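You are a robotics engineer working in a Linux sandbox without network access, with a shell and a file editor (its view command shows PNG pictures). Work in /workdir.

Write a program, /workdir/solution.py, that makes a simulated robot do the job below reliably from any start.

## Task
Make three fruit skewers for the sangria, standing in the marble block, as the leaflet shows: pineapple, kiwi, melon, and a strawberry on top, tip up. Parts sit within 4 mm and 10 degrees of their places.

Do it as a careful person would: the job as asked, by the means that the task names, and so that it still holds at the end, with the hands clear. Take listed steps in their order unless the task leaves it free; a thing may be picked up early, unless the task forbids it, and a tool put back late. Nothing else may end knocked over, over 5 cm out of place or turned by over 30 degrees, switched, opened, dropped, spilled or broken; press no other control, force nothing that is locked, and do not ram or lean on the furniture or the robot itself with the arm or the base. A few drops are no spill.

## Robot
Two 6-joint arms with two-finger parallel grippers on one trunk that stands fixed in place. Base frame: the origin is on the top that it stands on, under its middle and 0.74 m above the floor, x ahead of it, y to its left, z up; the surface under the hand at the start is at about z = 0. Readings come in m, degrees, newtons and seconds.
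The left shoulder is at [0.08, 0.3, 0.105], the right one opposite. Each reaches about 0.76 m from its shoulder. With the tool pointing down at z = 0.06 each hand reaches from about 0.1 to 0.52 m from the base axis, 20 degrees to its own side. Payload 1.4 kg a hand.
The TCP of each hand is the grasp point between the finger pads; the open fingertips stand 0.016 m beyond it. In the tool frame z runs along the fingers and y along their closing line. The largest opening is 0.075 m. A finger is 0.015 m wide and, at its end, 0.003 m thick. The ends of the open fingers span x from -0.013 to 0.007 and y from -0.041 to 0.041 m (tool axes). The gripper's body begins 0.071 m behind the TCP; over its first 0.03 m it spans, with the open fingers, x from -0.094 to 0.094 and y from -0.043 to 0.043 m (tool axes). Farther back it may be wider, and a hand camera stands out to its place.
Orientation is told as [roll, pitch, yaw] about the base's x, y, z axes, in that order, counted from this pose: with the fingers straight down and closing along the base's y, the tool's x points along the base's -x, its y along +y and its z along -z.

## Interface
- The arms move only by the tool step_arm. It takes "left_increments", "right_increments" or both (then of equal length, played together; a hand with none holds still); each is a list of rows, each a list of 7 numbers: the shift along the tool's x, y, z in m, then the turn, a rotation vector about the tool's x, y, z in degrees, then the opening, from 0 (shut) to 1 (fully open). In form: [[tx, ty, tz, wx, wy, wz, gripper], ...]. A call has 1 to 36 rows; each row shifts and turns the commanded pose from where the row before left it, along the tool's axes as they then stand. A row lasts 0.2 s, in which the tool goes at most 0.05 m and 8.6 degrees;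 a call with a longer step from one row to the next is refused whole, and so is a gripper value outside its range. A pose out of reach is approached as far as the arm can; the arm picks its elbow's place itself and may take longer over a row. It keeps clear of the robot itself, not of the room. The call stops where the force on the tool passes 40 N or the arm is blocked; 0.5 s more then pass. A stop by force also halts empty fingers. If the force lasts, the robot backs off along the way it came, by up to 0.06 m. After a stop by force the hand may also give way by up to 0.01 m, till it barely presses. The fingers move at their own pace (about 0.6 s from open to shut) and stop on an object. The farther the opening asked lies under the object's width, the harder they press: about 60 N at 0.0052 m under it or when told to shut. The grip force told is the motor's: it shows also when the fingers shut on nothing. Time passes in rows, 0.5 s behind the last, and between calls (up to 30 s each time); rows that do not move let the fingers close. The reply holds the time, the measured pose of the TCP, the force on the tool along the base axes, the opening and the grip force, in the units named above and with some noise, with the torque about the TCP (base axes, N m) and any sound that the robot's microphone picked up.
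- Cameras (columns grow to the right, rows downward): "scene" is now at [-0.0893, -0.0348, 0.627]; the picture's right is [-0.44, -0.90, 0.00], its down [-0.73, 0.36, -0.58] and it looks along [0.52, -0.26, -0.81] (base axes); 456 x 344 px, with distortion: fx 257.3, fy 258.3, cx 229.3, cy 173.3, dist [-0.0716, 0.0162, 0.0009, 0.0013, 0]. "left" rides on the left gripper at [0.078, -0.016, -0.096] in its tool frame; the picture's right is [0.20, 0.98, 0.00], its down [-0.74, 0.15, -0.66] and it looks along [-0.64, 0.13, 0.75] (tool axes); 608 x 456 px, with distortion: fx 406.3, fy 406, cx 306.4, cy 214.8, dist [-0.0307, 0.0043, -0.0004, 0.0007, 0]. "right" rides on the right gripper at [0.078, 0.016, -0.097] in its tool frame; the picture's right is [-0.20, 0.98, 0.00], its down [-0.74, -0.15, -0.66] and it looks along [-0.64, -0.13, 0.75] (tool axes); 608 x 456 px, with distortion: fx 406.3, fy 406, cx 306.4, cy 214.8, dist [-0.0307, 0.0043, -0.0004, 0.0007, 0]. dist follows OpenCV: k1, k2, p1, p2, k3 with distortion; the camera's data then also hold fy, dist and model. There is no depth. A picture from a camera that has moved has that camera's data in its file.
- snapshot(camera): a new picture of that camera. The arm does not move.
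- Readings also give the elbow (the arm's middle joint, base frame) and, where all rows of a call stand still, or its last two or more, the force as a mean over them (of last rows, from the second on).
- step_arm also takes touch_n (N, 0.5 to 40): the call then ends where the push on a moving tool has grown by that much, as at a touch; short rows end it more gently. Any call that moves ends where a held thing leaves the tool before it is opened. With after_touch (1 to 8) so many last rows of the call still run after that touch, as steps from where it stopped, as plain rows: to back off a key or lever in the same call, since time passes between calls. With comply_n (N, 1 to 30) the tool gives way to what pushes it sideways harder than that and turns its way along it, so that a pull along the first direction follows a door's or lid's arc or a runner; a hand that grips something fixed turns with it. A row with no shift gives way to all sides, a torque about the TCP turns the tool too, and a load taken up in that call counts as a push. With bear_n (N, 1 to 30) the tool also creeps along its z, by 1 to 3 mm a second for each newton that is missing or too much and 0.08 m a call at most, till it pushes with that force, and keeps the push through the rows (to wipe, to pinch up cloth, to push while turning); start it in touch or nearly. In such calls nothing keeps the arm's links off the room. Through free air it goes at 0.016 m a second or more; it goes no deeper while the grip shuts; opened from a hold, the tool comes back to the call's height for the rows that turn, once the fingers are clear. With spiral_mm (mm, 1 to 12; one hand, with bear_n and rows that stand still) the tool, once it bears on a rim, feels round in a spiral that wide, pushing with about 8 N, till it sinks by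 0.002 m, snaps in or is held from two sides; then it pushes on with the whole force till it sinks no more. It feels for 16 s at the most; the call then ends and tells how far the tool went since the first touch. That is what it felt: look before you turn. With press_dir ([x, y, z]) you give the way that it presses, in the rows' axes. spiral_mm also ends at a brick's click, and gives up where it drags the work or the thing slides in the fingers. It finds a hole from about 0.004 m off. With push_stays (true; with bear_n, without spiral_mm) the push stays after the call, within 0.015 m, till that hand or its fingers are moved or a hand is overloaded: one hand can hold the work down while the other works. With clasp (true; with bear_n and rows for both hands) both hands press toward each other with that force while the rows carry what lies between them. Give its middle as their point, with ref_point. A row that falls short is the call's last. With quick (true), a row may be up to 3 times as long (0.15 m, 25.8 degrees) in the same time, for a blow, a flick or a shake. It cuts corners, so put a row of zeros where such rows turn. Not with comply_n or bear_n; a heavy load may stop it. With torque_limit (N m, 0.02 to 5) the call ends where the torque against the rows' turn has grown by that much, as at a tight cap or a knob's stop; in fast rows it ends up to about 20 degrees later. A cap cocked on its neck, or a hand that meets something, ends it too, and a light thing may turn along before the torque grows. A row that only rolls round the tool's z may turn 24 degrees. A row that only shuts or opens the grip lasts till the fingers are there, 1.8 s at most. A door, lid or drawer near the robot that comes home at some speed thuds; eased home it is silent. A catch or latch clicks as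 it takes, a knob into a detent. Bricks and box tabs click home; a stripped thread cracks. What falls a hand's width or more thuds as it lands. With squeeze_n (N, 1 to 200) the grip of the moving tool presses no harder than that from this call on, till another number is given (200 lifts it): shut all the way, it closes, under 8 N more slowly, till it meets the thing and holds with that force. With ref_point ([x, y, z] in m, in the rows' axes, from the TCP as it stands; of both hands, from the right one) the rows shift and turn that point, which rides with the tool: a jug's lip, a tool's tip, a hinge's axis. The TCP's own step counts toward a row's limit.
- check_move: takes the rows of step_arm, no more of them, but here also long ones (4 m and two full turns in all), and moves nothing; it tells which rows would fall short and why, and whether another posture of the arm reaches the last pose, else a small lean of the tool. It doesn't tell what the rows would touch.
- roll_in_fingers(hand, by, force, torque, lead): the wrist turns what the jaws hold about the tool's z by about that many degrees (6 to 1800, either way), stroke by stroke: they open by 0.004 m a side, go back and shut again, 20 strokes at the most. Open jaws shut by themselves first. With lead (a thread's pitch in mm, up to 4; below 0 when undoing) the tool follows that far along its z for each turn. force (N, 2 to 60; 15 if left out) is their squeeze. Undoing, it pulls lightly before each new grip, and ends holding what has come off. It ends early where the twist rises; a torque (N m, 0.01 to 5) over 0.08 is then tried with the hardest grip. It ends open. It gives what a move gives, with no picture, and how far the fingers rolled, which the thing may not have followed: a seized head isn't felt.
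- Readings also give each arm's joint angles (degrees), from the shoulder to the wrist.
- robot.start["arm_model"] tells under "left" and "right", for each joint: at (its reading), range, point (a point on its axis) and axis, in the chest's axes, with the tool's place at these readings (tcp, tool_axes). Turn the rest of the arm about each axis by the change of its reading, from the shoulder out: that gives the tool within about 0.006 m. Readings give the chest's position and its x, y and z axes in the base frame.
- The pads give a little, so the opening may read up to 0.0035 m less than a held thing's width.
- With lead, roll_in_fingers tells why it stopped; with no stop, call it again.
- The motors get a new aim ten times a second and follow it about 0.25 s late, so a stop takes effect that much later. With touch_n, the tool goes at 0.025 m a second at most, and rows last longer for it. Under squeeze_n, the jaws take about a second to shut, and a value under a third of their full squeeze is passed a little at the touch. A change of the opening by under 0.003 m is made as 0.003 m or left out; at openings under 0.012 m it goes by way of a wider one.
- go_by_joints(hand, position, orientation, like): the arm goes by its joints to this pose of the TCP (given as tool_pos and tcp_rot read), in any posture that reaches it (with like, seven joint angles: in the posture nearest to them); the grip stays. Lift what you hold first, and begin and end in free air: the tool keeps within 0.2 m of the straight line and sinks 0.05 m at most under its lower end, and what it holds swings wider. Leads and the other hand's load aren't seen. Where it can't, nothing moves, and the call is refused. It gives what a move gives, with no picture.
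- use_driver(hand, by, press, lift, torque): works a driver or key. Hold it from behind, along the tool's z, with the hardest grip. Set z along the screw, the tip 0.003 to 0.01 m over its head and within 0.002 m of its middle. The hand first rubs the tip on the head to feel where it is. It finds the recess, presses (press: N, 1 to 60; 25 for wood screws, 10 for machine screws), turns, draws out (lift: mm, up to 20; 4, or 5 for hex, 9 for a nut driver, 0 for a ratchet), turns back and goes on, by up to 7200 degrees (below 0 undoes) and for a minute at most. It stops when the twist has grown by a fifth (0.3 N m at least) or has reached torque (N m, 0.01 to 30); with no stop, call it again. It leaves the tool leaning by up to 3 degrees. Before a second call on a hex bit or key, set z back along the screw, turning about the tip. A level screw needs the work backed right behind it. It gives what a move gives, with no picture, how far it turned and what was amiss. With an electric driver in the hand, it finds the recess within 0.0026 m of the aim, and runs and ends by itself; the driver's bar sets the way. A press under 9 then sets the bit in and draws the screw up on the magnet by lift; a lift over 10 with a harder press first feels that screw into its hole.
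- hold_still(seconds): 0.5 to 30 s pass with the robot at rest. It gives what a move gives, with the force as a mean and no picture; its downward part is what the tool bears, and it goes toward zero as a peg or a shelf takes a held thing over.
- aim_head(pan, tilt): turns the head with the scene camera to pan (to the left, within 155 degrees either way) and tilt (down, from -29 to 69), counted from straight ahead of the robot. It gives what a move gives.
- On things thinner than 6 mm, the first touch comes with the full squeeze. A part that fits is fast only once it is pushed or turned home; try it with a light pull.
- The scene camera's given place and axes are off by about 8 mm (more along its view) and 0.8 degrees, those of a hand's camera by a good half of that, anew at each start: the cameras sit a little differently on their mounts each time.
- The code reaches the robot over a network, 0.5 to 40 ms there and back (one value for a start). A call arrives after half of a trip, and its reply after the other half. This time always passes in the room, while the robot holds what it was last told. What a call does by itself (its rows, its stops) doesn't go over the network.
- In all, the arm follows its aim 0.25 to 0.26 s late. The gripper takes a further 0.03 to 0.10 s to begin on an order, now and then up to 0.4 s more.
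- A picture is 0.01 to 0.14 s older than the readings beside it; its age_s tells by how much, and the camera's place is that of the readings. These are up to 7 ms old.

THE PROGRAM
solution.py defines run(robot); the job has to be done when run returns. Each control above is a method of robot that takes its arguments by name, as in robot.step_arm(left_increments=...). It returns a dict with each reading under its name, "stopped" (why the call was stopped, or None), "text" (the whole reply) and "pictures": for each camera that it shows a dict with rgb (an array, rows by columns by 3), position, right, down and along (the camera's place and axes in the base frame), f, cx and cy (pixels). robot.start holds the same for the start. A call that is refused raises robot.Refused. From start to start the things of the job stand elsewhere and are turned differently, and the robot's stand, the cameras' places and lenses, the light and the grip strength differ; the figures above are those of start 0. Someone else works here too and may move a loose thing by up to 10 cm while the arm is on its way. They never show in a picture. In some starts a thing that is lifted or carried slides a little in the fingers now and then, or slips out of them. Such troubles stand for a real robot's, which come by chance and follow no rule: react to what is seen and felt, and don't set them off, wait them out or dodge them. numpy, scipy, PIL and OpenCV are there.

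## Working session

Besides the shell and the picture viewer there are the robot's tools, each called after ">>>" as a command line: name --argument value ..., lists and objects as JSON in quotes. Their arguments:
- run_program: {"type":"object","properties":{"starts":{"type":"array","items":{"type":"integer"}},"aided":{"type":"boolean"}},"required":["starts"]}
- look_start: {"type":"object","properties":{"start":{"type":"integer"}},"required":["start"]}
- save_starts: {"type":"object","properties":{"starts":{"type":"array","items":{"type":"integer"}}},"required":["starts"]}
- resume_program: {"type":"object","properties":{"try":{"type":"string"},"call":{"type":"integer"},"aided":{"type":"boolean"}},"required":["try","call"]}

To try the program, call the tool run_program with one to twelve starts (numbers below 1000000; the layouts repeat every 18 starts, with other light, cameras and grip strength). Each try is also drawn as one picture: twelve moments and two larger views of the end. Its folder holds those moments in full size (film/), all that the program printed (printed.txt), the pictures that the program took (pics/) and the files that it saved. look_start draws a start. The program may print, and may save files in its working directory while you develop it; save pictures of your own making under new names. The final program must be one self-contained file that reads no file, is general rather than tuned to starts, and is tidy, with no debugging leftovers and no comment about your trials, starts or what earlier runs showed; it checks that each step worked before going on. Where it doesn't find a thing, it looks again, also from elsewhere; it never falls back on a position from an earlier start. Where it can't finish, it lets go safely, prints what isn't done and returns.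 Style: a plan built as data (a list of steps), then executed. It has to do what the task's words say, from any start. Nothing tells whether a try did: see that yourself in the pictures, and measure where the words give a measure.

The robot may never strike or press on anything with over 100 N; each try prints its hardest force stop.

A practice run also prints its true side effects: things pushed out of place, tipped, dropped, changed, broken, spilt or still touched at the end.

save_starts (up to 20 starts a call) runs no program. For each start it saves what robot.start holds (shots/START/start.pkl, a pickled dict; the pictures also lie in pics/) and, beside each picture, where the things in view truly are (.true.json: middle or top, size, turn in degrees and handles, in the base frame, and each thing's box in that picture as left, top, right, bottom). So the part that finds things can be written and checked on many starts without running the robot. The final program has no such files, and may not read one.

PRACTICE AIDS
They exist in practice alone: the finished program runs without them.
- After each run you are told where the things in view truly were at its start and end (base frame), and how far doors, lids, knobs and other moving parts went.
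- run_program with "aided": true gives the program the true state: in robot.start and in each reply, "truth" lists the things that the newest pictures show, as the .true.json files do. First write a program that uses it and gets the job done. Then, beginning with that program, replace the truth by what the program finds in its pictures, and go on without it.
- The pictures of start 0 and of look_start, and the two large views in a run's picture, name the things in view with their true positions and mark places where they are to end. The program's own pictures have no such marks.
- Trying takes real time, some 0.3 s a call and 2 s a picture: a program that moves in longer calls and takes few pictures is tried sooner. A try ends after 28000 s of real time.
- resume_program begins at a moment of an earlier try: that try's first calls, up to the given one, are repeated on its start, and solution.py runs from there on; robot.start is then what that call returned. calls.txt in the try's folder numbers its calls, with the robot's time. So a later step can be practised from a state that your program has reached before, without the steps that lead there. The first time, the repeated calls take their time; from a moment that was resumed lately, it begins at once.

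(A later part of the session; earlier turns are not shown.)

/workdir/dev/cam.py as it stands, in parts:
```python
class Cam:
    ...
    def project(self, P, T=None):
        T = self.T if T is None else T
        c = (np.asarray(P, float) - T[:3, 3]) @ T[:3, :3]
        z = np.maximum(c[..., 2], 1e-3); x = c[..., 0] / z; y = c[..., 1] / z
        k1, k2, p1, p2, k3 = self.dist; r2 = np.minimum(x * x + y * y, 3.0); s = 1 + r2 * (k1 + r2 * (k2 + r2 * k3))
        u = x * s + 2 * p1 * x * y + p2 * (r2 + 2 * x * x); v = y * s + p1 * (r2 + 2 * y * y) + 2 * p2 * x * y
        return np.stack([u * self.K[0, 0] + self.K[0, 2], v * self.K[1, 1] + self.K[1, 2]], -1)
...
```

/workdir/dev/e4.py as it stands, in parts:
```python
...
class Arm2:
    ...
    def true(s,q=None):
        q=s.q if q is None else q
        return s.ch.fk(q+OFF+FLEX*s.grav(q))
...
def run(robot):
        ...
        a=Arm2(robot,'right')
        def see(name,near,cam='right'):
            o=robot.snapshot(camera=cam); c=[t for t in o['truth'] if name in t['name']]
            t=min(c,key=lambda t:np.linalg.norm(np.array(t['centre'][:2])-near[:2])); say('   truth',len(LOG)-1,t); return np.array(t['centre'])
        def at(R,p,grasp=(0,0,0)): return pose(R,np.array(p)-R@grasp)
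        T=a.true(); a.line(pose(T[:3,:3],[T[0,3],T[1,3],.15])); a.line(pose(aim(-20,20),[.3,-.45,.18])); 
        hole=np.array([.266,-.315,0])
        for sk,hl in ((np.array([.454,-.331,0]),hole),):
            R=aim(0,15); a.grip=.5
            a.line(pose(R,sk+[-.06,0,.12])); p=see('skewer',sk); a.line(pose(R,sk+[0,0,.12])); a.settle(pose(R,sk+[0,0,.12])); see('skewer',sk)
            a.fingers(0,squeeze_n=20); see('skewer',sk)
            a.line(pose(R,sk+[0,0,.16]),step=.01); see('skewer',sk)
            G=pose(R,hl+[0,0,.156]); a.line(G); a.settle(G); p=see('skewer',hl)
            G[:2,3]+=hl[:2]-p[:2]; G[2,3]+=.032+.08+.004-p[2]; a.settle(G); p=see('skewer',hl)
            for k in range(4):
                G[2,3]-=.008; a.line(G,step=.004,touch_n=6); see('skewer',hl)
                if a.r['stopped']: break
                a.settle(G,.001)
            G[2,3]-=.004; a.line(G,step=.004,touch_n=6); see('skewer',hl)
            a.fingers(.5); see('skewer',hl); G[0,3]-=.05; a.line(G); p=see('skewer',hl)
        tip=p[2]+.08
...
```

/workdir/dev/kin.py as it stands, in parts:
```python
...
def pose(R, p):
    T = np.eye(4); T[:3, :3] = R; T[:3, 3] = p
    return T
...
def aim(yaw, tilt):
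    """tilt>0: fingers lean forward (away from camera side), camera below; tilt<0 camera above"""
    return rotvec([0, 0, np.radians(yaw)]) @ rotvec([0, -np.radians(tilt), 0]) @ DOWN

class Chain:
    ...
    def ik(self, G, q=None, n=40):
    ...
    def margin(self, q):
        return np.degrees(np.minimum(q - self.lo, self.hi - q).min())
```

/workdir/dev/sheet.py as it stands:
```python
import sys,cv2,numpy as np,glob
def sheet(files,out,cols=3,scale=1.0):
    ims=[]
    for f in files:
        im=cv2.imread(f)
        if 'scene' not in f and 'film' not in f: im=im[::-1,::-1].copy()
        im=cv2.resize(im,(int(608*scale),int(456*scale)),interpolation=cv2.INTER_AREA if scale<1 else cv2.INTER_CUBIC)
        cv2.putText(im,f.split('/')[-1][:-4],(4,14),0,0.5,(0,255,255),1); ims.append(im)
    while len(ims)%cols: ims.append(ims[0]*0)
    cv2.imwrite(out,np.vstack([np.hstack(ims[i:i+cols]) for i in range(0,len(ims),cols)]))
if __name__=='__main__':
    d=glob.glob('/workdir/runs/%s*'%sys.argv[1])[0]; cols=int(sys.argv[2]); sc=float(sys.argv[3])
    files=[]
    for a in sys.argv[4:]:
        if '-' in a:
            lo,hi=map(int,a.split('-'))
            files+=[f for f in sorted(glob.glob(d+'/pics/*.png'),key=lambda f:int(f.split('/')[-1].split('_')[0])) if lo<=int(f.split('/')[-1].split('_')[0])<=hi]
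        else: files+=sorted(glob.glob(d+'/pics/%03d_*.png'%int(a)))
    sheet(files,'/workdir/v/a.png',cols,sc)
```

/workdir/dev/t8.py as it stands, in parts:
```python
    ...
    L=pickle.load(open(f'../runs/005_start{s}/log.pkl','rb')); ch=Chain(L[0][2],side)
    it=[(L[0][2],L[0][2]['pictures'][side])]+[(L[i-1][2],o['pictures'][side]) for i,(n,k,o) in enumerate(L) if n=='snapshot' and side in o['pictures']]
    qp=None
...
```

View /workdir/v/a.png

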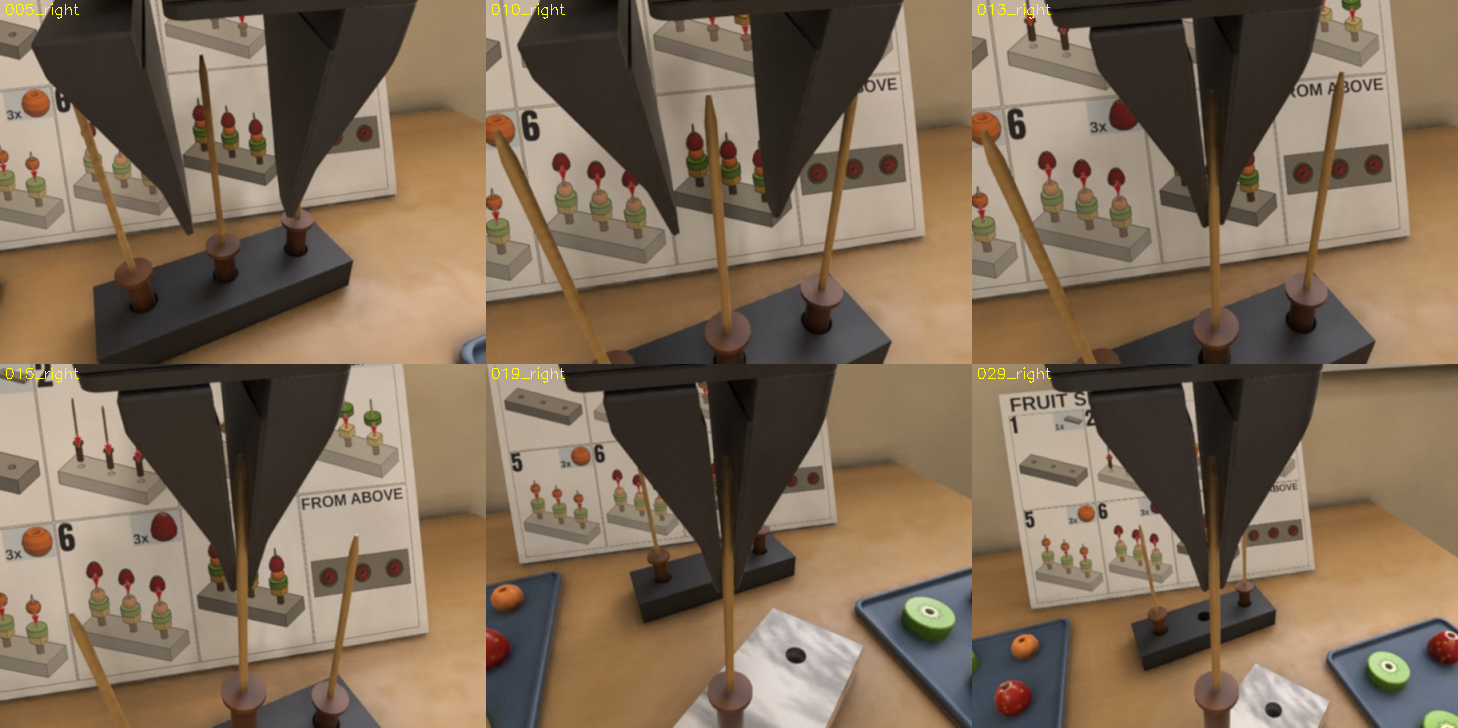

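```bash
cd /workdir/dev; sed -i "s/if name in t\['name'\]\]/if name in t['name'] and 'block' not in t['name']]/; s/R=aim(0,15); a.grip=.5/R=aim(0,3); a.grip=.5/; s/sk+\[-.06,0,.12\]/sk+[-.06,0,.106]/; s/sk+\[0,0,.12\]/sk+[0,0,.106]/g; s/sk+\[0,0,.16\]/sk+[0,0,.145]/; s/hl+\[0,0,.156\]/hl+[0,0,.142]/" e4.py; cat kin.py cam.py base.py e4.py > ../solution.py
```

```text
(no output)
```

>>> run_program --starts '[8]' --aided true

```text
start 8: the program crashed; ended at 12 s after 9 calls; force stops 0; side effects: sk skewer is still touched; picture: runs/007_start8/film.png
truly, at the start (base frame, m): marble skewer block middle [0.266, -0.315, 0.016], turned -47.0 degrees; skewer middle [0.444, -0.277, 0.086], turned -78.0 degrees; pineapple chunk middle [0.314, -0.057, 0.015], turned 103.0 degrees; kiwi round middle [0.269, -0.511, 0.013], turned 87.0 degrees; melon ball middle [0.465, -0.116, 0.017], turned 69.0 degrees; hulled strawberry middle [0.278, -0.586, 0.021], turned 53.0 degrees; skewer middle [0.454, -0.331, 0.086], turned -77.0 degrees; pineapple chunk middle [0.322, -0.132, 0.015], turned 35.0 degrees; kiwi round middle [0.341, -0.503, 0.013], turned 19.0 degrees; melon ball middle [0.385, -0.049, 0.017], turned 1.0 degrees; hulled strawberry middle [0.349, -0.578, 0.021], turned -15.0 degrees; skewer middle [0.466, -0.385, 0.086], turned -78.0 degrees; pineapple chunk middle [0.198, -0.519, 0.015], turned -32.0 degrees; kiwi round middle [0.457, -0.041, 0.013], turned -50.0 degrees; melon ball middle [0.206, -0.595, 0.017], turned -66.0 degrees; hulled strawberry middle [0.394, -0.124, 0.021], turned -84.0 degrees
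truly, at the end (base frame, m): marble skewer block middle [0.266, -0.315, 0.016], turned -47.0 degrees; skewer middle [0.444, -0.277, 0.086], turned -78.0 degrees; pineapple chunk middle [0.314, -0.057, 0.015], turned 103.0 degrees; kiwi round middle [0.269, -0.511, 0.013], turned 87.0 degrees; melon ball middle [0.465, -0.116, 0.017], turned 69.0 degrees; hulled strawberry middle [0.278, -0.586, 0.021], turned 53.0 degrees; skewer middle [0.453, -0.331, 0.086], turned -78.0 degrees; pineapple chunk middle [0.322, -0.132, 0.015], turned 35.0 degrees; melon ball middle [0.385, -0.049, 0.017], turned 1.0 degrees; hulled strawberry middle [0.349, -0.578, 0.021], turned -15.0 degrees; skewer middle [0.466, -0.385, 0.086], turned -78.0 degrees; pineapple chunk middle [0.198, -0.519, 0.015], turned -32.0 degrees; kiwi round middle [0.457, -0.041, 0.013], turned -50.0 degrees; melon ball middle [0.206, -0.595, 0.017], turned -66.0 degrees; hulled strawberry middle [0.394, -0.124, 0.021], turned -84.0 degrees; drying rack middle [0.455, -0.331, 0.013], turned -78.0 degrees
Traceback (most recent call last):
  File "solution.py", line 192, in run
    a.line(pose(R,sk+[0,0,.145]),step=.01); see('skewer',sk)
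    ~~~~~~^^^^^^^^^^^^^^^^^^^^^^^^^^^^^^^^
  File "solution.py", line 154, in line
    for i in range(1,n+1): Q.append(s.solve(pose(A[:3,:3]@rotvec(dr*i/n),A[:3,3]+dp*i/n),Q[-1]))
                                    ~~~~~~~^^^^^^^^^^^^^^^^^^^^^^^^^^^^^^^^^^^^^^^^^^^^^^^^^^^^
  File "solution.py", line 138, in solve
    assert e<1e-3,('ik',fmt(G))
           ^^^^^^
AssertionError: ('ik', '[ 454.2 -330.9  135.2] [ 0.1 -2.9  0.1]')
```

```bash
cd /workdir/dev; python3 - <<'E'
exec(open('kin.py').read())
import pickle
st=pickle.load(open('../shots/8/start.pkl','rb')); ch=Chain(st,'right')
for z in (.1,.12,.135,.15,.17,.2,.23):
    o=[]
    for r in (.1,.15,.2,.25,.3,.35,.4,.45,.5):
        m=None
        for t in range(-30,60,2):
            q,e=ch.ik(pose(aim(0,t),[.06+r,-.3,z]),n=25)
            if e<1e-4 and ch.margin(q)>2: m=t;break
        o.append(m)
    print(z,o)
E
sed -i "s/R=aim(0,3); a.grip=.5/R=aim(0,11); a.grip=.5/" e4.py; cat kin.py cam.py base.py e4.py > ../solution.py
```

```text
0.1 [-26, -24, -22, -16, -12, -6, 0, 8, 16]
0.12 [-12, -16, -14, -12, -8, -2, 4, 10, 20]
0.135 [-2, -10, -10, -8, -4, 0, 6, 12, 20]
0.15 [6, -4, -6, -4, -2, 2, 8, 14, 22]
0.17 [16, 4, 0, 0, 4, 6, 12, 18, 26]
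0.2 [28, 16, 10, 8, 10, 12, 16, 22, 30]
0.23 [36, 24, 18, 16, 16, 18, 22, 28, 36]
```

>>> run_program --starts '[8]' --aided true

```text
start 8: the program ran to its end; ended at 221 s after 248 calls; force stops 0; side effects: none; picture: runs/008_start8/film.png
truly, at the start (base frame, m): marble skewer block middle [0.266, -0.315, 0.016], turned -47.0 degrees; skewer middle [0.444, -0.277, 0.086], turned -78.0 degrees; pineapple chunk middle [0.314, -0.057, 0.015], turned 103.0 degrees; kiwi round middle [0.269, -0.511, 0.013], turned 87.0 degrees; melon ball middle [0.465, -0.116, 0.017], turned 69.0 degrees; hulled strawberry middle [0.278, -0.586, 0.021], turned 53.0 degrees; skewer middle [0.454, -0.331, 0.086], turned -77.0 degrees; pineapple chunk middle [0.322, -0.132, 0.015], turned 35.0 degrees; kiwi round middle [0.341, -0.503, 0.013], turned 19.0 degrees; melon ball middle [0.385, -0.049, 0.017], turned 1.0 degrees; hulled strawberry middle [0.349, -0.578, 0.021], turned -15.0 degrees; skewer middle [0.466, -0.385, 0.086], turned -78.0 degrees; pineapple chunk middle [0.198, -0.519, 0.015], turned -32.0 degrees; kiwi round middle [0.457, -0.041, 0.013], turned -50.0 degrees; melon ball middle [0.206, -0.595, 0.017], turned -66.0 degrees; hulled strawberry middle [0.394, -0.124, 0.021], turned -84.0 degrees
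truly, at the end (base frame, m): marble skewer block middle [0.266, -0.315, 0.016], turned -47.0 degrees; skewer middle [0.444, -0.278, 0.086], turned -78.0 degrees; pineapple chunk middle [0.314, -0.057, 0.015], turned 103.0 degrees; kiwi round middle [0.266, -0.316, 0.085], turned 123.0 degrees; melon ball middle [0.465, -0.116, 0.017], turned 69.0 degrees; skewer middle [0.265, -0.315, 0.09], turned -78.0 degrees; pineapple chunk middle [0.266, -0.316, 0.067], turned -4.0 degrees; kiwi round middle [0.341, -0.503, 0.013], turned 19.0 degrees; melon ball middle [0.385, -0.049, 0.017], turned 1.0 degrees; hulled strawberry middle [0.265, -0.315, 0.132], turned 23.0 degrees; skewer middle [0.466, -0.386, 0.086], turned -78.0 degrees; pineapple chunk middle [0.198, -0.519, 0.015], turned -32.0 degrees; kiwi round middle [0.457, -0.041, 0.013], turned -50.0 degrees; melon ball middle [0.266, -0.316, 0.104], turned -19.0 degrees; hulled strawberry middle [0.394, -0.124, 0.021], turned -84.0 degrees; pale cork middle [0.427, 0.26, 0.016], turned -2.0 degrees
```

```bash
cd /workdir; grep -v "want\|settle" runs/008*/log.txt | cut -c1-200 | sed "s/'size': [^]]*\], //; s/lag.*F/F/"; python3 dev/sheet.py 008 5 0.62 1-399
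```

```text
t=1.2 line [ 191.5 -622.3  150. ] [1.6 1.7 4.6] err [-1.3  2.1 -0.4] [-0.1 -0.  -0.1] F [-2.0, 4.1, -2.8] 0.075 0.1
t=4.2 line [ 300. -450.  180.] [ -0. -20. -20.] err [ 0.8  0.6 -1. ] [ 0.4  0.3 -0.1] F [2.0, -3.5, 2.9] 0.075 0.0
t=6.8 line [ 394. -331.  106.] [  0. -11.   0.] err [ 1.8 -0.3  0.4] [-0.1 -0.5 -0.3] F [-6.7, 0.8, -2.0] 0.0381 0.1
   truth 4 {'name': 'skewer', 'centre': [0.454, -0.331, 0.086], 'yaw': -77.0, 'tilt': 0, 'foot_top_z': [0.006, 0.166]}
t=8.2 line [ 454. -331.  106.] [  0. -11.   0.] err [ 1.  -0.7  0.6] [ 0.  -0.2 -0.3] F [-8.5, 0.7, -3.2] 0.0381 0.1
   truth 14 {'name': 'skewer', 'centre': [0.454, -0.331, 0.086], 'yaw': -77.0, 'tilt': 0, 'foot_top_z': [0.006, 0.166]}
fingers 0 0.0031 19.3 None
   truth 16 {'name': 'skewer', 'centre': [0.455, -0.334, 0.086], 'yaw': -78.0, 'tilt': 1, 'foot_top_z': [0.006, 0.166]}
t=19.2 line [ 454. -331.  145.] [  0. -11.   0.] err [-0.   0.1  1. ] [-0.1 -0.1 -0.1] F [-6.5, 1.8, -3.5] 0.0031 19.2
   truth 18 {'name': 'skewer', 'centre': [0.456, -0.334, 0.126], 'yaw': -78.0, 'tilt': 1, 'foot_top_z': [0.046, 0.206]}
t=22.0 line [ 266. -315.  142.] [  0. -11.   0.] err [ 0.2  1.4 -2.1] [ 0.3  0.2 -0. ] F [1.7, -1.8, 1.4] 0.0031 18.9
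   truth 25 {'name': 'skewer', 'centre': [0.269, -0.316, 0.117], 'yaw': -78.0, 'tilt': 1, 'foot_top_z': [0.036, 0.197]}
   truth 28 {'name': 'skewer', 'centre': [0.266, -0.315, 0.116], 'yaw': -78.0, 'tilt': 1, 'foot_top_z': [0.036, 0.196]}
t=28.6 line [ 263. -314.  133.] [  0. -11.   0.] err [-0.8 -0.6 -1.6] [ 0.   0.3 -0.3] F [3.1, 0.3, 2.2] 0.0031 18.8
   truth 30 {'name': 'skewer', 'centre': [0.265, -0.315, 0.106], 'yaw': -78.0, 'tilt': 0, 'foot_top_z': [0.026, 0.186]}
t=31.4 line [ 263. -314.  125.] [  0. -11.   0.] err [-1.   0.3  0.2] [0.1 0.1 0. ] F [0.2, -0.3, 1.4] 0.0031 19.1
   truth 34 {'name': 'skewer', 'centre': [0.265, -0.315, 0.1], 'yaw': -78.0, 'tilt': 0, 'foot_top_z': [0.02, 0.18]}
t=33.4 line [ 263. -314.  117.] [  0. -11.   0.] err [-0.3 -0.4 -0.9] [-0.2  0.2  0.1] F [1.9, -1.1, 2.1] 0.0031 19.5
   truth 37 {'name': 'skewer', 'centre': [0.266, -0.316, 0.091], 'yaw': -78.0, 'tilt': 0, 'foot_top_z': [0.011, 0.171]}
   STOP stopped in row 3 (right hand): the force on the tool changed by as much as was asked; the commanded pose now lies on the row's line, as far along as the tool got
t=36.1 line [ 263. -314.  109.] [  0. -11.   0.] err [-0.2  0.   6.2] [-0.  -0.6  0.3] F [0.0, -0.6, 0.6] 0.0031 19.3
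   truth 41 {'name': 'skewer', 'centre': [0.266, -0.315, 0.09], 'yaw': -78.0, 'tilt': 0, 'foot_top_z': [0.01, 0.17]}
   STOP stopped in row 2 (right hand): the force on the tool changed by as much as was asked; the commanded pose now lies on the row's line, as far along as the tool got
t=37.3 line [ 263. -314.  105.] [  0. -11.   0.] err [-1.1 -0.3 10.3] [-0.1 -0.4  0.1] F [-2.3, -0.1, -1.8] 0.0031 19.3
   truth 43 {'name': 'skewer', 'centre': [0.265, -0.315, 0.09], 'yaw': -78.0, 'tilt': 0, 'foot_top_z': [0.01, 0.17]}
fingers 0.5 0.0372 0.1 None
   truth 45 {'name': 'skewer', 'centre': [0.265, -0.315, 0.09], 'yaw': -78.0, 'tilt': 0, 'foot_top_z': [0.01, 0.17]}
t=39.9 line [ 213. -314.  105.] [  0. -11.   0.] err [-2.1  1.2 -0.8] [ 0.1  0.9 -0.4] F [2.1, 1.6, 1.3] 0.0372 0.0
   truth 47 {'name': 'skewer', 'centre': [0.265, -0.315, 0.09], 'yaw': -78.0, 'tilt': 0, 'foot_top_z': [0.01, 0.17]}
t=42.0 line [ 200.  -312.8  210. ] [  0. -30.   0.] err [-0.6  1.3  0.1] [-0.   0.4 -0.7] F [1.3, 2.3, -2.7] 0.0601 0.1
t=45.0 line [ 317.9 -134.9  208.7] [  0. -30.  35.] err [2.3 1.6 0.9] [ 0.2  0.4 -0.7] F [2.3, -0.9, 0.8] 0.0601 0.0
t=47.4 line [ 317.9 -134.9   68.7] [  0. -30.  35.] err [-1.4  0.5 -1.9] [-0.   0.7 -0.2] F [0.2, -0.2, 1.9] 0.0601 0.0
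   truth 56 {'name': 'pineapple chunk', 'centre': [0.322, -0.132, 0.015], 'yaw': 35.0, 'tilt': 0, 'foot_top_z': [0.005, 0.024]}
t=53.0 line [ 317.9 -134.9   24.7] [  0. -30.  35.] err [-0.7 -0.4 -1.9] [-0.6  0.3  0.3] F [0.8, -0.4, 2.6] 0.0601 0.0
   truth 64 {'name': 'pineapple chunk', 'centre': [0.322, -0.132, 0.015], 'yaw': 35.0, 'tilt': 0, 'foot_top_z': [0.005, 0.024]}
fingers 0 0.0276 8.2 None
   truth 66 {'name': 'pineapple chunk', 'centre': [0.326, -0.139, 0.015], 'yaw': 33.0, 'tilt': 0, 'foot_top_z': [0.005, 0.024]}
t=63.3 line [ 317.9 -134.9  208.7] [  0. -30.  35.] err [ 1.8 -0.8 -2.2] [-0.2  0.6 -0.6] F [-3.1, -0.9, -3.8] 0.0276 7.4
t=66.2 line [ 261.  -314.8  197.7] [ -0. -30.  -2.] err [-0.8  0.8 -0.5] [-0.2  0.7 -0.4] F [1.1, 0.4, 1.8] 0.0276 7.6
   truth 77 {'name': 'pineapple chunk', 'centre': [0.264, -0.316, 0.187], 'yaw': -3.0, 'tilt': 1, 'foot_top_z': [0.178, 0.197]}
   truth 78 {'name': 'skewer', 'centre': [0.265, -0.315, 0.09], 'yaw': -78.0, 'tilt': 0, 'foot_top_z': [0.01, 0.17]}
   truth 82 {'name': 'pineapple chunk', 'centre': [0.265, -0.315, 0.184], 'yaw': -4.0, 'tilt': 0, 'foot_top_z': [0.174, 0.194]}
t=75.8 line [ 262.  -313.8  189.2] [ -0. -30.  -2.] err [ 1.3 -0.2 -1.3] [-0.2  0.8 -0.5] F [-0.4, 0.0, 2.7] 0.0276 7.3
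t=79.2 line [ 262.  -313.8  185.2] [ -0. -30.  -2.] err [-2.2  1.1  1.1] [ 0.1 -0.1 -0.6] F [1.5, -2.7, 2.7] 0.0276 7.2
t=82.8 line [ 262.  -313.8  181.2] [ -0. -30.  -2.] err [-0.   1.1 -0.8] [ 0.2  0.6 -0.5] F [1.9, -0.9, 2.1] 0.0276 7.2
   truth 94 {'name': 'pineapple chunk', 'centre': [0.265, -0.315, 0.172], 'yaw': -3.0, 'tilt': 1, 'foot_top_z': [0.162, 0.182]}
   truth 95 {'name': 'skewer', 'centre': [0.265, -0.315, 0.09], 'yaw': -78.0, 'tilt': 0, 'foot_top_z': [0.01, 0.17]}
t=86.2 line [ 262.  -313.8  161.2] [ -0. -30.  -2.] err [-0.9 -0.9 -1.8] [ 0.2  1.  -0.8] F [2.0, 1.9, 2.0] 0.0276 7.8
   truth 97 {'name': 'pineapple chunk', 'centre': [0.264, -0.315, 0.15], 'yaw': -4.0, 'tilt': 2, 'foot_top_z': [0.14, 0.16]}
   truth 98 {'name': 'skewer', 'centre': [0.265, -0.315, 0.09], 'yaw': -78.0, 'tilt': 0, 'foot_top_z': [0.01, 0.17]}
fingers 0.8 0.0595 0.1 None
t=88.6 line [ 212.  -313.8  161.2] [ -0. -30.  -2.] err [-0.6  0.7  0.2] [-0.1  0.4 -0.3] F [1.5, 1.7, 2.0] 0.0595 0.1
   truth 101 {'name': 'pineapple chunk', 'centre': [0.266, -0.316, 0.068], 'yaw': -4.0, 'tilt': 0, 'foot_top_z': [0.058, 0.077]}
   truth 102 {'name': 'skewer', 'centre': [0.265, -0.315, 0.09], 'yaw': -78.0, 'tilt': 0, 'foot_top_z': [0.01, 0.17]}
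t=90.1 line [ 200.  -313.1  210. ] [  0. -30.   0.] err [0.9 0.2 0.3] [-0.2  0.8 -0.5] F [-0.5, -0.4, -1.1] 0.0595 0.1
t=93.1 line [ 265.2 -507.8  208.7] [  0. -30. -40.] err [-1.9  1.7 -1.7] [ 0.3  1.  -0.4] F [-1.7, 3.6, -2.8] 0.0595 0.1
t=95.3 line [ 265.2 -507.8   68.7] [  0. -30. -40.] err [-4.3  2.6  0.3] [ 0.3  0.8 -0.3] F [-0.3, -0.8, 1.9] 0.0595 0.1
   truth 109 {'name': 'kiwi round', 'centre': [0.269, -0.511, 0.013], 'yaw': 87.0, 'tilt': 0, 'foot_top_z': [0.005, 0.021]}
t=99.4 line [ 265.2 -507.8   24.7] [  0. -30. -40.] err [-4.2  0.4 -0.2] [ 0.3  1.  -0.8] F [-0.6, -0.8, 1.5] 0.0595 0.1
   truth 113 {'name': 'kiwi round', 'centre': [0.269, -0.511, 0.013], 'yaw': 87.0, 'tilt': 0, 'foot_top_z': [0.005, 0.021]}
fingers 0 0.0369 5.9 None
   truth 115 {'name': 'kiwi round', 'centre': [0.271, -0.509, 0.013], 'yaw': 86.0, 'tilt': 0, 'foot_top_z': [0.005, 0.021]}
t=106.0 line [ 265.2 -507.8  208.7] [  0. -30. -40.] err [-1.9  1.9 -1.8] [ 0.1  0.8 -0.6] F [-2.9, 4.0, -5.9] 0.0369 6.3
t=108.8 line [ 261.  -314.8  197.7] [ -0. -30.  -2.] err [ 0.7  0.1 -1.5] [ 0.1  1.1 -0.7] F [1.9, -2.2, 1.9] 0.0369 6.1
   truth 126 {'name': 'kiwi round', 'centre': [0.268, -0.316, 0.188], 'yaw': 123.0, 'tilt': 1, 'foot_top_z': [0.18, 0.197]}
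   truth 127 {'name': 'skewer', 'centre': [0.265, -0.315, 0.09], 'yaw': -78.0, 'tilt': 0, 'foot_top_z': [0.01, 0.17]}
   truth 130 {'name': 'kiwi round', 'centre': [0.265, -0.315, 0.18], 'yaw': 123.0, 'tilt': 1, 'foot_top_z': [0.172, 0.189]}
t=117.6 line [ 258.  -313.8  186.7] [ -0. -30.  -2.] err [-1.   0.3  0. ] [ 0.1  0.4 -0.5] F [-0.6, 0.2, 0.0] 0.0369 5.9
t=119.5 line [ 258.  -313.8  182.7] [ -0. -30.  -2.] err [-1.5  0.5  0.5] [ 0.   1.  -0.5] F [0.5, 0.0, 2.0] 0.0369 6.3
t=122.3 line [ 258.  -313.8  178.7] [ -0. -30.  -2.] err [ 0.2 -0.1 -0.8] [-0.1  0.8 -0.1] F [1.1, 1.2, 3.0] 0.0369 6.4
   truth 140 {'name': 'kiwi round', 'centre': [0.265, -0.315, 0.168], 'yaw': 123.0, 'tilt': 0, 'foot_top_z': [0.16, 0.177]}
   truth 141 {'name': 'skewer', 'centre': [0.265, -0.315, 0.09], 'yaw': -78.0, 'tilt': 0, 'foot_top_z': [0.01, 0.17]}
t=126.4 line [ 258.  -313.8  158.7] [ -0. -30.  -2.] err [-1.1  0.6 -2. ] [ 0.1  0.8 -0.1] F [1.8, -0.8, 1.8] 0.0369 5.9
   truth 143 {'name': 'kiwi round', 'centre': [0.264, -0.315, 0.147], 'yaw': 123.0, 'tilt': 1, 'foot_top_z': [0.138, 0.155]}
   truth 144 {'name': 'skewer', 'centre': [0.265, -0.315, 0.09], 'yaw': -78.0, 'tilt': 0, 'foot_top_z': [0.01, 0.17]}
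fingers 0.8 0.0598 0.1 None
t=128.8 line [ 208.  -313.8  158.7] [ -0. -30.  -2.] err [1.  0.3 0. ] [ 0.1  0.7 -0.4] F [1.5, 2.3, 3.6] 0.0598 0.1
   truth 147 {'name': 'kiwi round', 'centre': [0.265, -0.316, 0.085], 'yaw': 123.0, 'tilt': 0, 'foot_top_z': [0.077, 0.093]}
   truth 148 {'name': 'skewer', 'centre': [0.265, -0.315, 0.09], 'yaw': -78.0, 'tilt': 0, 'foot_top_z': [0.01, 0.17]}
t=130.3 line [ 200.  -313.5  210. ] [  0. -30.   0.] err [ 2.  -0.  -0.6] [-0.2  0.8 -0.6] F [-0.7, 2.2, -2.8] 0.0598 0.0
t=133.9 line [ 202.8 -591.2  208.7] [ -0. -30. -50.] err [-2.4  2.9  0.5] [ 0.2  0.7 -0.6] F [-1.1, 3.8, -2.7] 0.0598 0.2
t=136.3 line [ 202.8 -591.2   68.7] [ -0. -30. -50.] err [-4.   1.5  1.4] [ 0.2  0.7 -0.6] F [1.1, -2.0, 3.2] 0.0598 0.2
   truth 155 {'name': 'melon ball', 'centre': [0.206, -0.595, 0.017], 'yaw': -66.0, 'tilt': 0, 'foot_top_z': [0.005, 0.028]}
t=140.4 line [ 202.8 -591.2   24.7] [ -0. -30. -50.] err [-4.7  3.2  0.6] [-0.   0.7 -0.4] F [0.0, -0.3, 2.5] 0.0598 0.1
   truth 159 {'name': 'melon ball', 'centre': [0.206, -0.595, 0.017], 'yaw': -66.0, 'tilt': 0, 'foot_top_z': [0.005, 0.028]}
fingers 0 0.0279 6.2 None
   truth 161 {'name': 'melon ball', 'centre': [0.207, -0.594, 0.017], 'yaw': -66.0, 'tilt': 0, 'foot_top_z': [0.005, 0.028]}
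t=148.4 line [ 202.8 -591.2  208.7] [ -0. -30. -50.] err [-0.5  1.6 -0.1] [-0.1  0.7 -0.2] F [-3.6, 5.2, -6.7] 0.0279 6.3
t=152.2 line [ 261.  -314.8  197.7] [ -0. -30.  -2.] err [-0.9  0.4 -2.4] [-0.   1.4 -0.7] F [-2.4, -2.2, -0.5] 0.0279 6.4
   truth 172 {'name': 'melon ball', 'centre': [0.269, -0.316, 0.189], 'yaw': -18.0, 'tilt': 1, 'foot_top_z': [0.177, 0.201]}
   truth 173 {'name': 'skewer', 'centre': [0.265, -0.315, 0.09], 'yaw': -78.0, 'tilt': 0, 'foot_top_z': [0.01, 0.17]}
   truth 179 {'name': 'melon ball', 'centre': [0.265, -0.315, 0.184], 'yaw': -18.0, 'tilt': 1, 'foot_top_z': [0.172, 0.196]}
t=163.3 line [ 257.  -313.8  189.2] [ -0. -30.  -2.] err [ 0.9  0.2 -0.8] [-0.1  0.8 -0.8] F [-0.6, -1.1, 1.6] 0.0279 6.5
t=166.0 line [ 257.  -313.8  185.2] [ -0. -30.  -2.] err [-1.   0.2  0.6] [-0.2  0.6 -0.6] F [0.2, -0.7, 2.0] 0.0279 6.6
t=168.6 line [ 257.  -313.8  181.2] [ -0. -30.  -2.] err [-1.   0.1 -0.2] [ 0.2  0.8 -0.7] F [1.5, -1.2, 2.4] 0.0279 6.6
   truth 189 {'name': 'melon ball', 'centre': [0.265, -0.315, 0.172], 'yaw': -18.0, 'tilt': 1, 'foot_top_z': [0.16, 0.184]}
   truth 190 {'name': 'skewer', 'centre': [0.265, -0.315, 0.09], 'yaw': -78.0, 'tilt': 0, 'foot_top_z': [0.01, 0.17]}
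t=172.0 line [ 257.  -313.8  161.2] [ -0. -30.  -2.] err [-1.1  0.8 -1.4] [ 0.1  0.9 -0.5] F [2.3, -0.7, 2.6] 0.0279 6.9
   truth 192 {'name': 'melon ball', 'centre': [0.264, -0.314, 0.151], 'yaw': -18.0, 'tilt': 2, 'foot_top_z': [0.139, 0.163]}
   truth 193 {'name': 'skewer', 'centre': [0.265, -0.315, 0.09], 'yaw': -78.0, 'tilt': 0, 'foot_top_z': [0.01, 0.17]}
fingers 0.8 0.0598 0.0 None
t=174.6 line [ 207.  -313.8  161.2] [ -0. -30.  -2.] err [-0.2  1.  -0.8] [ 0.   0.7 -0.6] F [2.6, 3.6, 4.3] 0.0598 0.0
   truth 196 {'name': 'melon ball', 'centre': [0.266, -0.316, 0.104], 'yaw': -19.0, 'tilt': 0, 'foot_top_z': [0.093, 0.116]}
   truth 197 {'name': 'skewer', 'centre': [0.265, -0.315, 0.09], 'yaw': -78.0, 'tilt': 0, 'foot_top_z': [0.01, 0.17]}
t=176.1 line [ 200.  -312.8  210. ] [  0. -30.   0.] err [ 1.5  1.  -0.3] [-0.2  0.8 -0.6] F [-0.5, 1.4, -3.6] 0.0598 0.0
t=179.9 line [ 345.2 -574.8  208.7] [  0. -30. -40.] err [-2.6  0.3 -0.6] [-0.   0.3 -0.5] F [-3.3, 4.0, -4.0] 0.0598 0.0
t=182.1 line [ 345.2 -574.8   68.7] [  0. -30. -40.] err [-5.8 -0.   1. ] [ 0.1  0.4 -0.5] F [0.4, 1.2, 1.7] 0.0598 0.0
   truth 206 {'name': 'hulled strawberry', 'centre': [0.349, -0.578, 0.021], 'yaw': -15.0, 'tilt': 0, 'foot_top_z': [0.005, 0.037]}
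t=187.7 line [ 345.2 -574.8   24.7] [  0. -30. -40.] err [-4.6  0.1  0.1] [-0.2  0.4 -0.5] F [0.2, -1.2, 4.9] 0.0598 0.1
   truth 214 {'name': 'hulled strawberry', 'centre': [0.349, -0.578, 0.021], 'yaw': -15.0, 'tilt': 0, 'foot_top_z': [0.005, 0.037]}
fingers 0 0.0304 3.4 None
   truth 216 {'name': 'hulled strawberry', 'centre': [0.349, -0.578, 0.021], 'yaw': -15.0, 'tilt': 0, 'foot_top_z': [0.005, 0.037]}
t=198.1 line [ 345.2 -574.8  208.7] [  0. -30. -40.] err [-3.6  0.9  0.4] [ 0.2  0.4 -0.4] F [-3.4, 4.8, -4.4] 0.0304 3.2
t=201.8 line [ 261.  -314.8  197.7] [ -0. -30.  -2.] err [-0.2 -0.7 -1.6] [ 0.2  1.  -0.5] F [1.5, -1.8, 1.5] 0.0304 3.8
   truth 222 {'name': 'hulled strawberry', 'centre': [0.268, -0.316, 0.192], 'yaw': 23.0, 'tilt': 1, 'foot_top_z': [0.175, 0.208]}
   truth 223 {'name': 'skewer', 'centre': [0.265, -0.315, 0.09], 'yaw': -78.0, 'tilt': 0, 'foot_top_z': [0.01, 0.17]}
   truth 225 {'name': 'hulled strawberry', 'centre': [0.265, -0.315, 0.189], 'yaw': 23.0, 'tilt': 1, 'foot_top_z': [0.173, 0.205]}
t=206.3 line [ 258.  -313.8  190.7] [ -0. -30.  -2.] err [-1.6 -0.4 -0.1] [-0.2  0.6 -0. ] F [1.0, 1.4, 1.7] 0.0304 3.4
t=208.2 line [ 258.  -313.8  186.7] [ -0. -30.  -2.] err [-0.9 -0.2 -0.5] [-0.1  0.9 -0.3] F [0.7, 1.0, 1.4] 0.0304 3.7
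t=210.8 line [ 258.  -313.8  182.7] [ -0. -30.  -2.] err [-1.3  0.5  0.2] [-0.   0.4 -0.2] F [-0.3, 0.0, 1.0] 0.0304 4.0
   truth 240 {'name': 'hulled strawberry', 'centre': [0.266, -0.316, 0.175], 'yaw': 23.0, 'tilt': 1, 'foot_top_z': [0.159, 0.192]}
   truth 241 {'name': 'skewer', 'centre': [0.265, -0.315, 0.09], 'yaw': -78.0, 'tilt': 0, 'foot_top_z': [0.01, 0.17]}
t=218.7 line [ 258.  -313.8  162.7] [ -0. -30.  -2.] err [-2.1  1.2 -1.6] [ 0.   1.  -0.6] F [2.0, -2.6, 2.4] 0.0304 3.8
   truth 243 {'name': 'hulled strawberry', 'centre': [0.263, -0.314, 0.156], 'yaw': 22.0, 'tilt': 2, 'foot_top_z': [0.139, 0.172]}
   truth 244 {'name': 'skewer', 'centre': [0.264, -0.315, 0.09], 'yaw': -78.0, 'tilt': 1, 'foot_top_z': [0.01, 0.17]}
fingers 0.8 0.0595 0.0 None
t=221.1 line [ 208.  -313.8  162.7] [ -0. -30.  -2.] err [-0.5  1.6  0.6] [ 0.   0.7 -0.4] F [1.4, 1.9, 2.4] 0.0595 0.0
   truth 247 {'name': 'hulled strawberry', 'centre': [0.265, -0.315, 0.132], 'yaw': 23.0, 'tilt': 0, 'foot_top_z': [0.116, 0.148]}
   truth 248 {'name': 'skewer', 'centre': [0.265, -0.315, 0.09], 'yaw': -78.0, 'tilt': 0, 'foot_top_z': [0.01, 0.17]}
```

View /workdir/v/a.png

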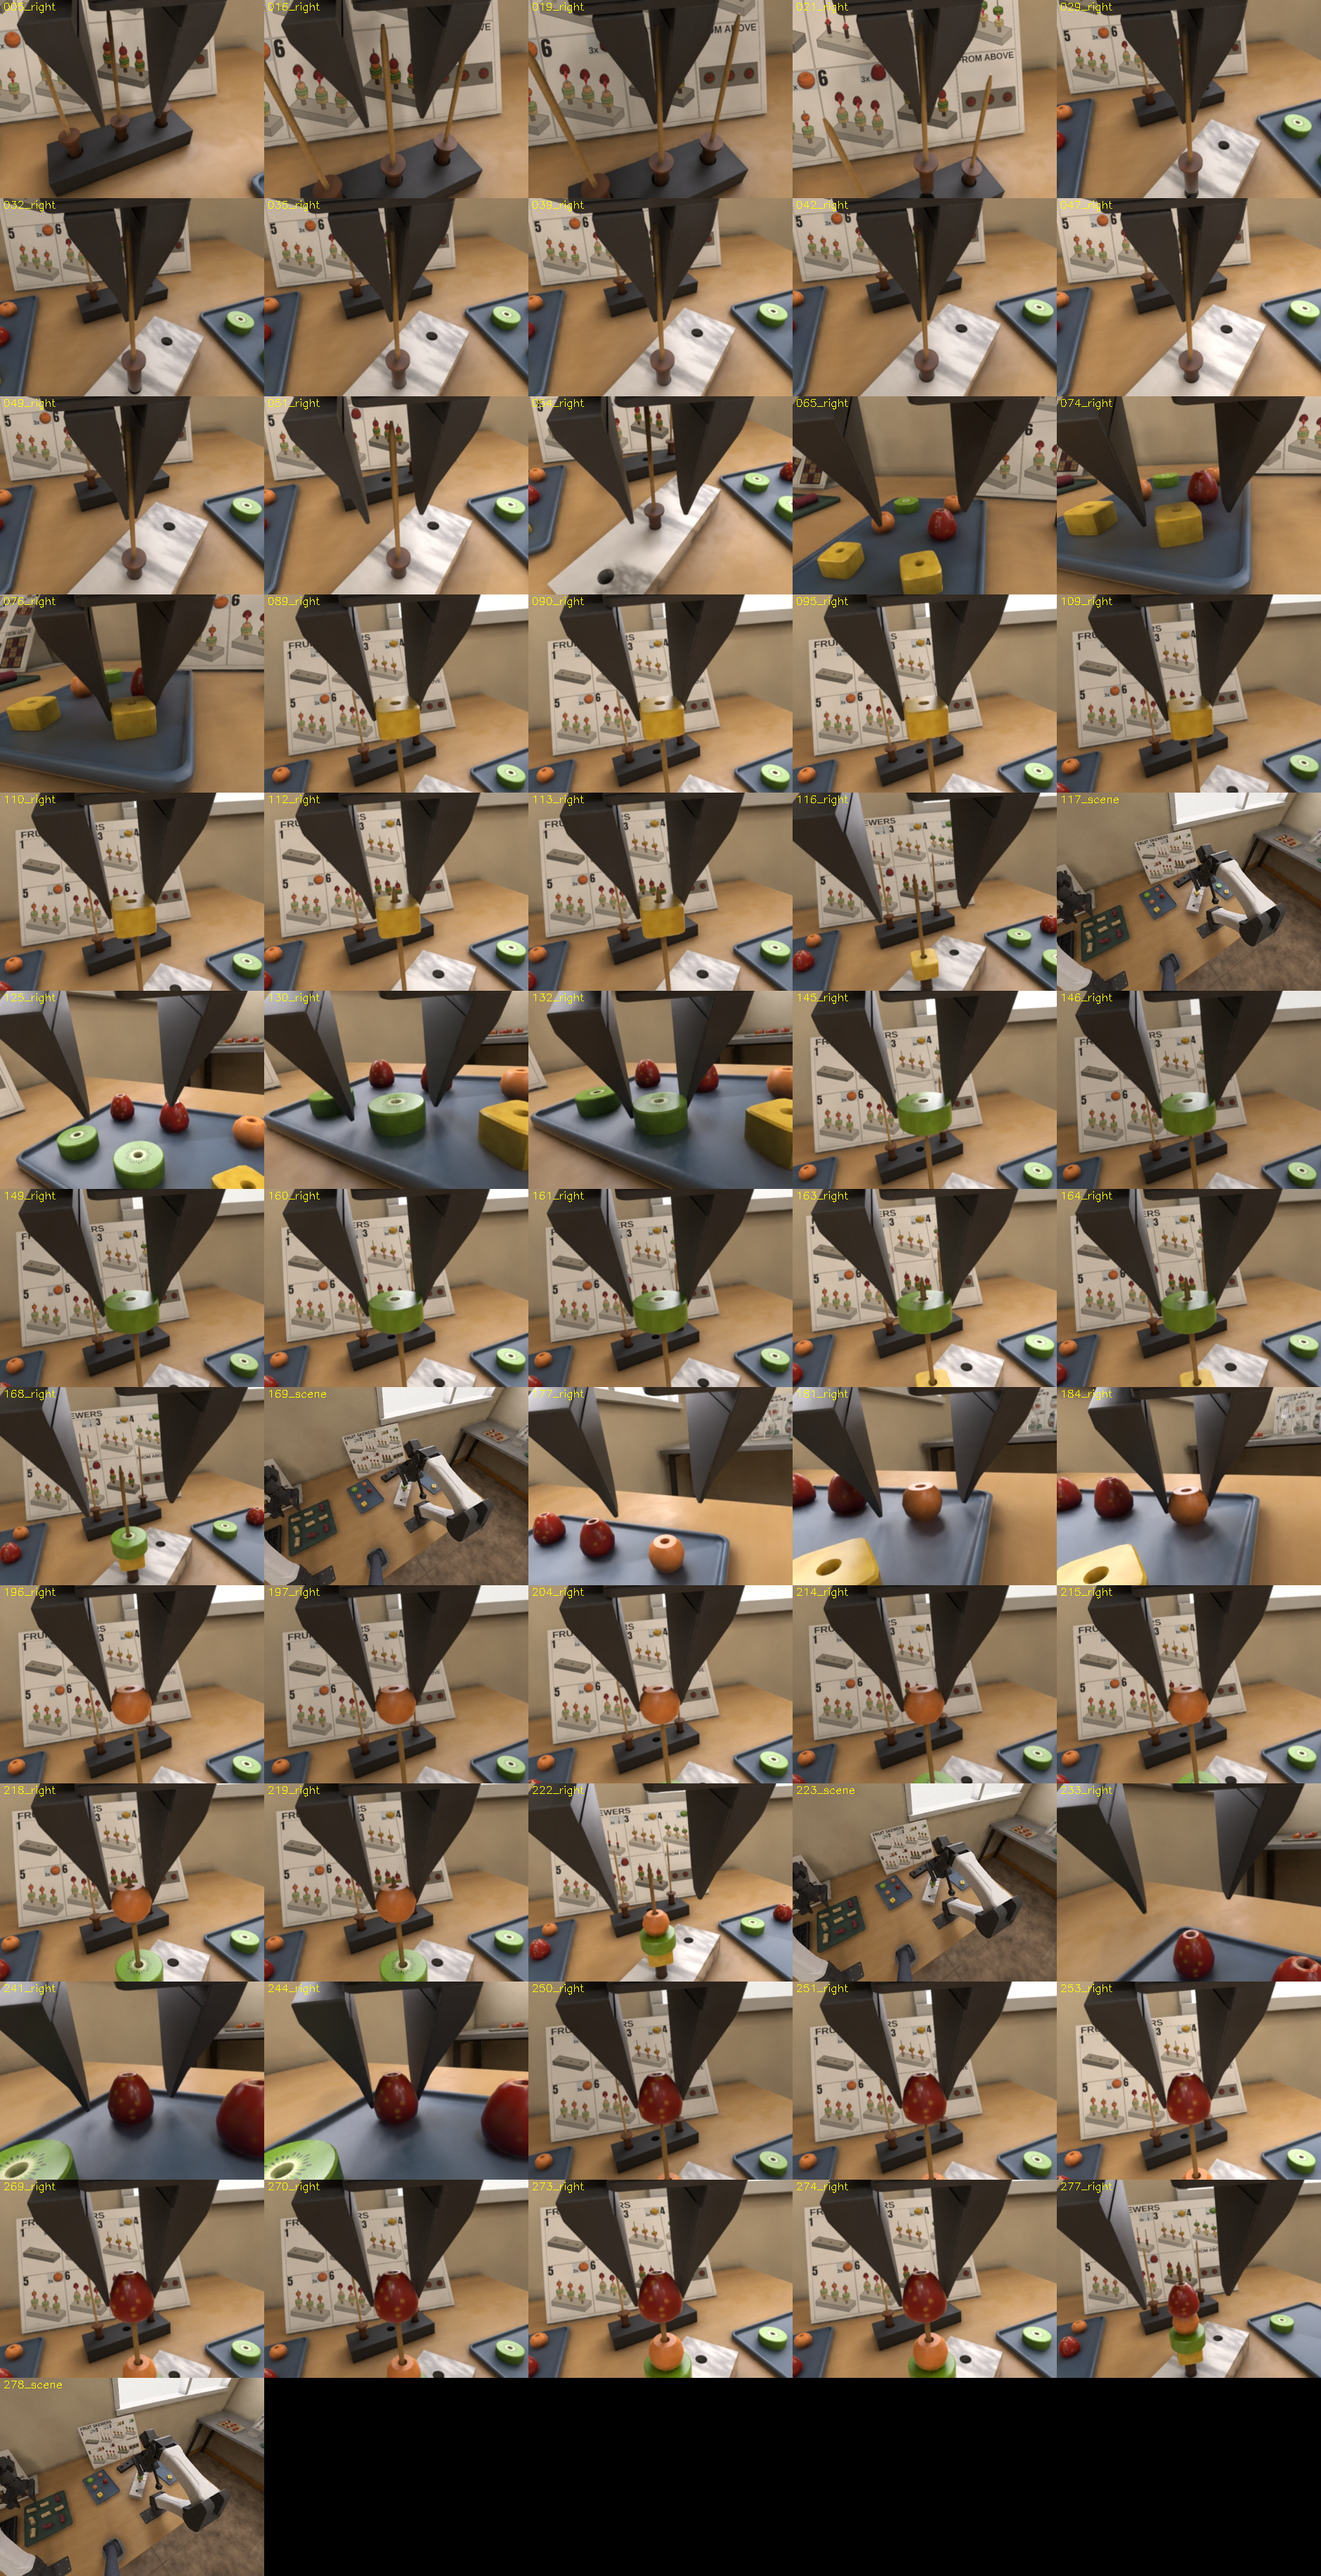

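```bash
cd /workdir; python3 - <<'E'
import json,glob,numpy as np
for s in range(18):
    T=[]
    for f in glob.glob(f'shots/{s}/pics/*.true.json'):
        j=json.load(open(f)); T+=j if isinstance(j,list) else j.get('things',j)
    U={(t['name'],tuple(t.get('centre',t.get('top',[0])))):t for t in T}
    b=[t for (n,c),t in U.items() if 'block' in n]
    sk=[c for (n,c) in U if n=='skewer']
    fr=np.array([c for (n,c) in U if any(k in n for k in('pine','kiwi','melon','straw'))])
    other=sorted({n for n,c in U if not any(k in n for k in('pine','kiwi','melon','straw','skewer','cork'))})
    o=''
    if b:
        c=np.array(b[0]['centre'][:2]); a=np.radians(b[0]['yaw']); H=[c+k*np.array([np.cos(a),np.sin(a)]) for k in(-.075,0,.075)]
        o='blk %s %d rR %s rL %s'%(c,b[0]['yaw'],np.round([np.hypot(*(h-[.06,-.3])) for h in H],2),np.round([np.hypot(*(h-[.06,.3])) for h in H],2))
    print(s,o,'sk',np.round(np.mean(sk,0)[:2],2) if sk else None,'fruit x %.2f..%.2f y %.2f..%.2f'%(fr[:,0].min(),fr[:,0].max(),fr[:,1].min(),fr[:,1].max()),other)
E
cat > dev/t10.py <<'E'
exec(open('/workdir/dev/kin.py').read()); exec(open('/workdir/dev/cam.py').read())
import pickle
ims=[]
for s in range(18):
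    st=pickle.load(open(f'/workdir/shots/{s}/start.pkl','rb')); c=Cam(st['pictures']['scene'])
    X,Y=np.meshgrid(np.arange(.8,-.1,-.003),np.arange(.5,-.8,-.003),indexing='ij')
    uv=c.project(np.stack([X,Y,0*X],-1)).astype(np.float32); im=cv2.remap(c.rgb,uv[...,0],uv[...,1],1)[...,::-1].copy()
    for x in (.5,.6): im[int((.8-x)/.003),::3]=255
    cv2.putText(im,str(s),(4,20),0,.7,(0,255,255),2); ims.append(im)
ims+=[ims[0]*0]*2
cv2.imwrite('/workdir/v/a.png',np.vstack([np.hstack(ims[i:i+4]) for i in range(0,20,4)]))
E
python3 dev/t10.py
```

```text
0 blk [ 0.341 -0.313] 100 rR [0.31 0.28 0.27] rL [0.75 0.67 0.6 ] sk [ 0.45 -0.32] fruit x 0.19..0.44 y -0.64..-0.02 []
1 blk [ 0.263 -0.355] -26 rR [0.14 0.21 0.28] rL [0.64 0.69 0.74] sk [ 0.45 -0.32] fruit x 0.17..0.39 y -0.64..-0.04 []
2 blk [ 0.24  -0.337] 13 rR [0.12 0.18 0.25] rL [0.66 0.66 0.67] sk [ 0.44 -0.23] fruit x 0.17..0.40 y -0.61..-0.12 []
3 blk [ 0.188 -0.065] 141 rR [0.26 0.27 0.29] rL [0.45 0.39 0.33] sk [ 0.39 -0.08] fruit x 0.19..0.41 y -0.35..0.30 []
4 blk [ 0.237 -0.28 ] 163 rR [0.25 0.18 0.11] rL [0.65 0.61 0.57] sk [ 0.44 -0.36] fruit x 0.19..0.35 y -0.64..-0.00 []
5 blk [ 0.295 -0.37 ] -157 rR [0.31 0.25 0.19] rL [0.71 0.71 0.72] sk [ 0.46 -0.36] fruit x 0.17..0.46 y -0.61..-0.07 []
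6 blk [ 0.233 -0.297] 173 rR [0.25 0.17 0.1 ] rL [0.65 0.62 0.6 ] sk [ 0.42 -0.33] fruit x 0.16..0.37 y -0.61..-0.01 []
7 blk [ 0.28  -0.369] 156 rR [0.31 0.23 0.16] rL [0.76 0.7  0.66] sk [ 0.45 -0.35] fruit x 0.22..0.40 y -0.63..-0.10 []
8 blk [ 0.266 -0.315] -47 rR [0.16 0.21 0.27] rL [0.58 0.65 0.72] sk [ 0.45 -0.33] fruit x 0.20..0.47 y -0.59..-0.04 []
9 blk [ 0.275 -0.04 ] 174 rR [0.38 0.34 0.3 ] rL [0.45 0.4  0.36] sk [ 0.46 -0.02] fruit x 0.17..0.39 y -0.33..0.33 []
10 blk [ 0.248 -0.325] -134 rR [0.24 0.19 0.16] rL [0.62 0.65 0.69] sk [ 0.46 -0.34] fruit x 0.27..0.46 y -0.62..-0.02 []
11 blk [ 0.277 -0.34 ] 8 rR [0.15 0.22 0.29] rL [0.67 0.68 0.69] sk [ 0.45 -0.35] fruit x 0.18..0.44 y -0.61..-0.06 []
12 blk [ 0.204 -0.046] -33 rR [0.31 0.29 0.3 ] rL [0.32 0.37 0.44] sk [ 0.37 -0.11] fruit x 0.20..0.41 y -0.35..0.27 []
13 blk [ 0.265 -0.296] -51 rR [0.17 0.21 0.26] rL [0.56 0.63 0.7 ] sk [ 0.44 -0.31] fruit x 0.21..0.42 y -0.63..-0.01 []
14 blk [0.299 0.183] 178 rR [0.57 0.54 0.51] rL [0.34 0.27 0.2 ] sk [0.48 0.12] fruit x 0.23..0.45 y -0.21..0.44 ['fruit plate']
15 blk [ 0.237 -0.244] 154 rR [0.25 0.19 0.14] rL [0.63 0.57 0.52] sk [ 0.44 -0.16] fruit x 0.17..0.32 y -0.58..-0.01 []
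16 blk [ 0.239 -0.235] -179 rR [0.26 0.19 0.12] rL [0.59 0.56 0.55] sk [ 0.44 -0.28] fruit x 0.17..0.38 y -0.52..-0.01 []
17 blk [ 0.234 -0.405] 179 rR [0.27 0.2  0.14] rL [0.75 0.73 0.71] sk [ 0.45 -0.35] fruit x 0.29..0.47 y -0.60..-0.07 []
```

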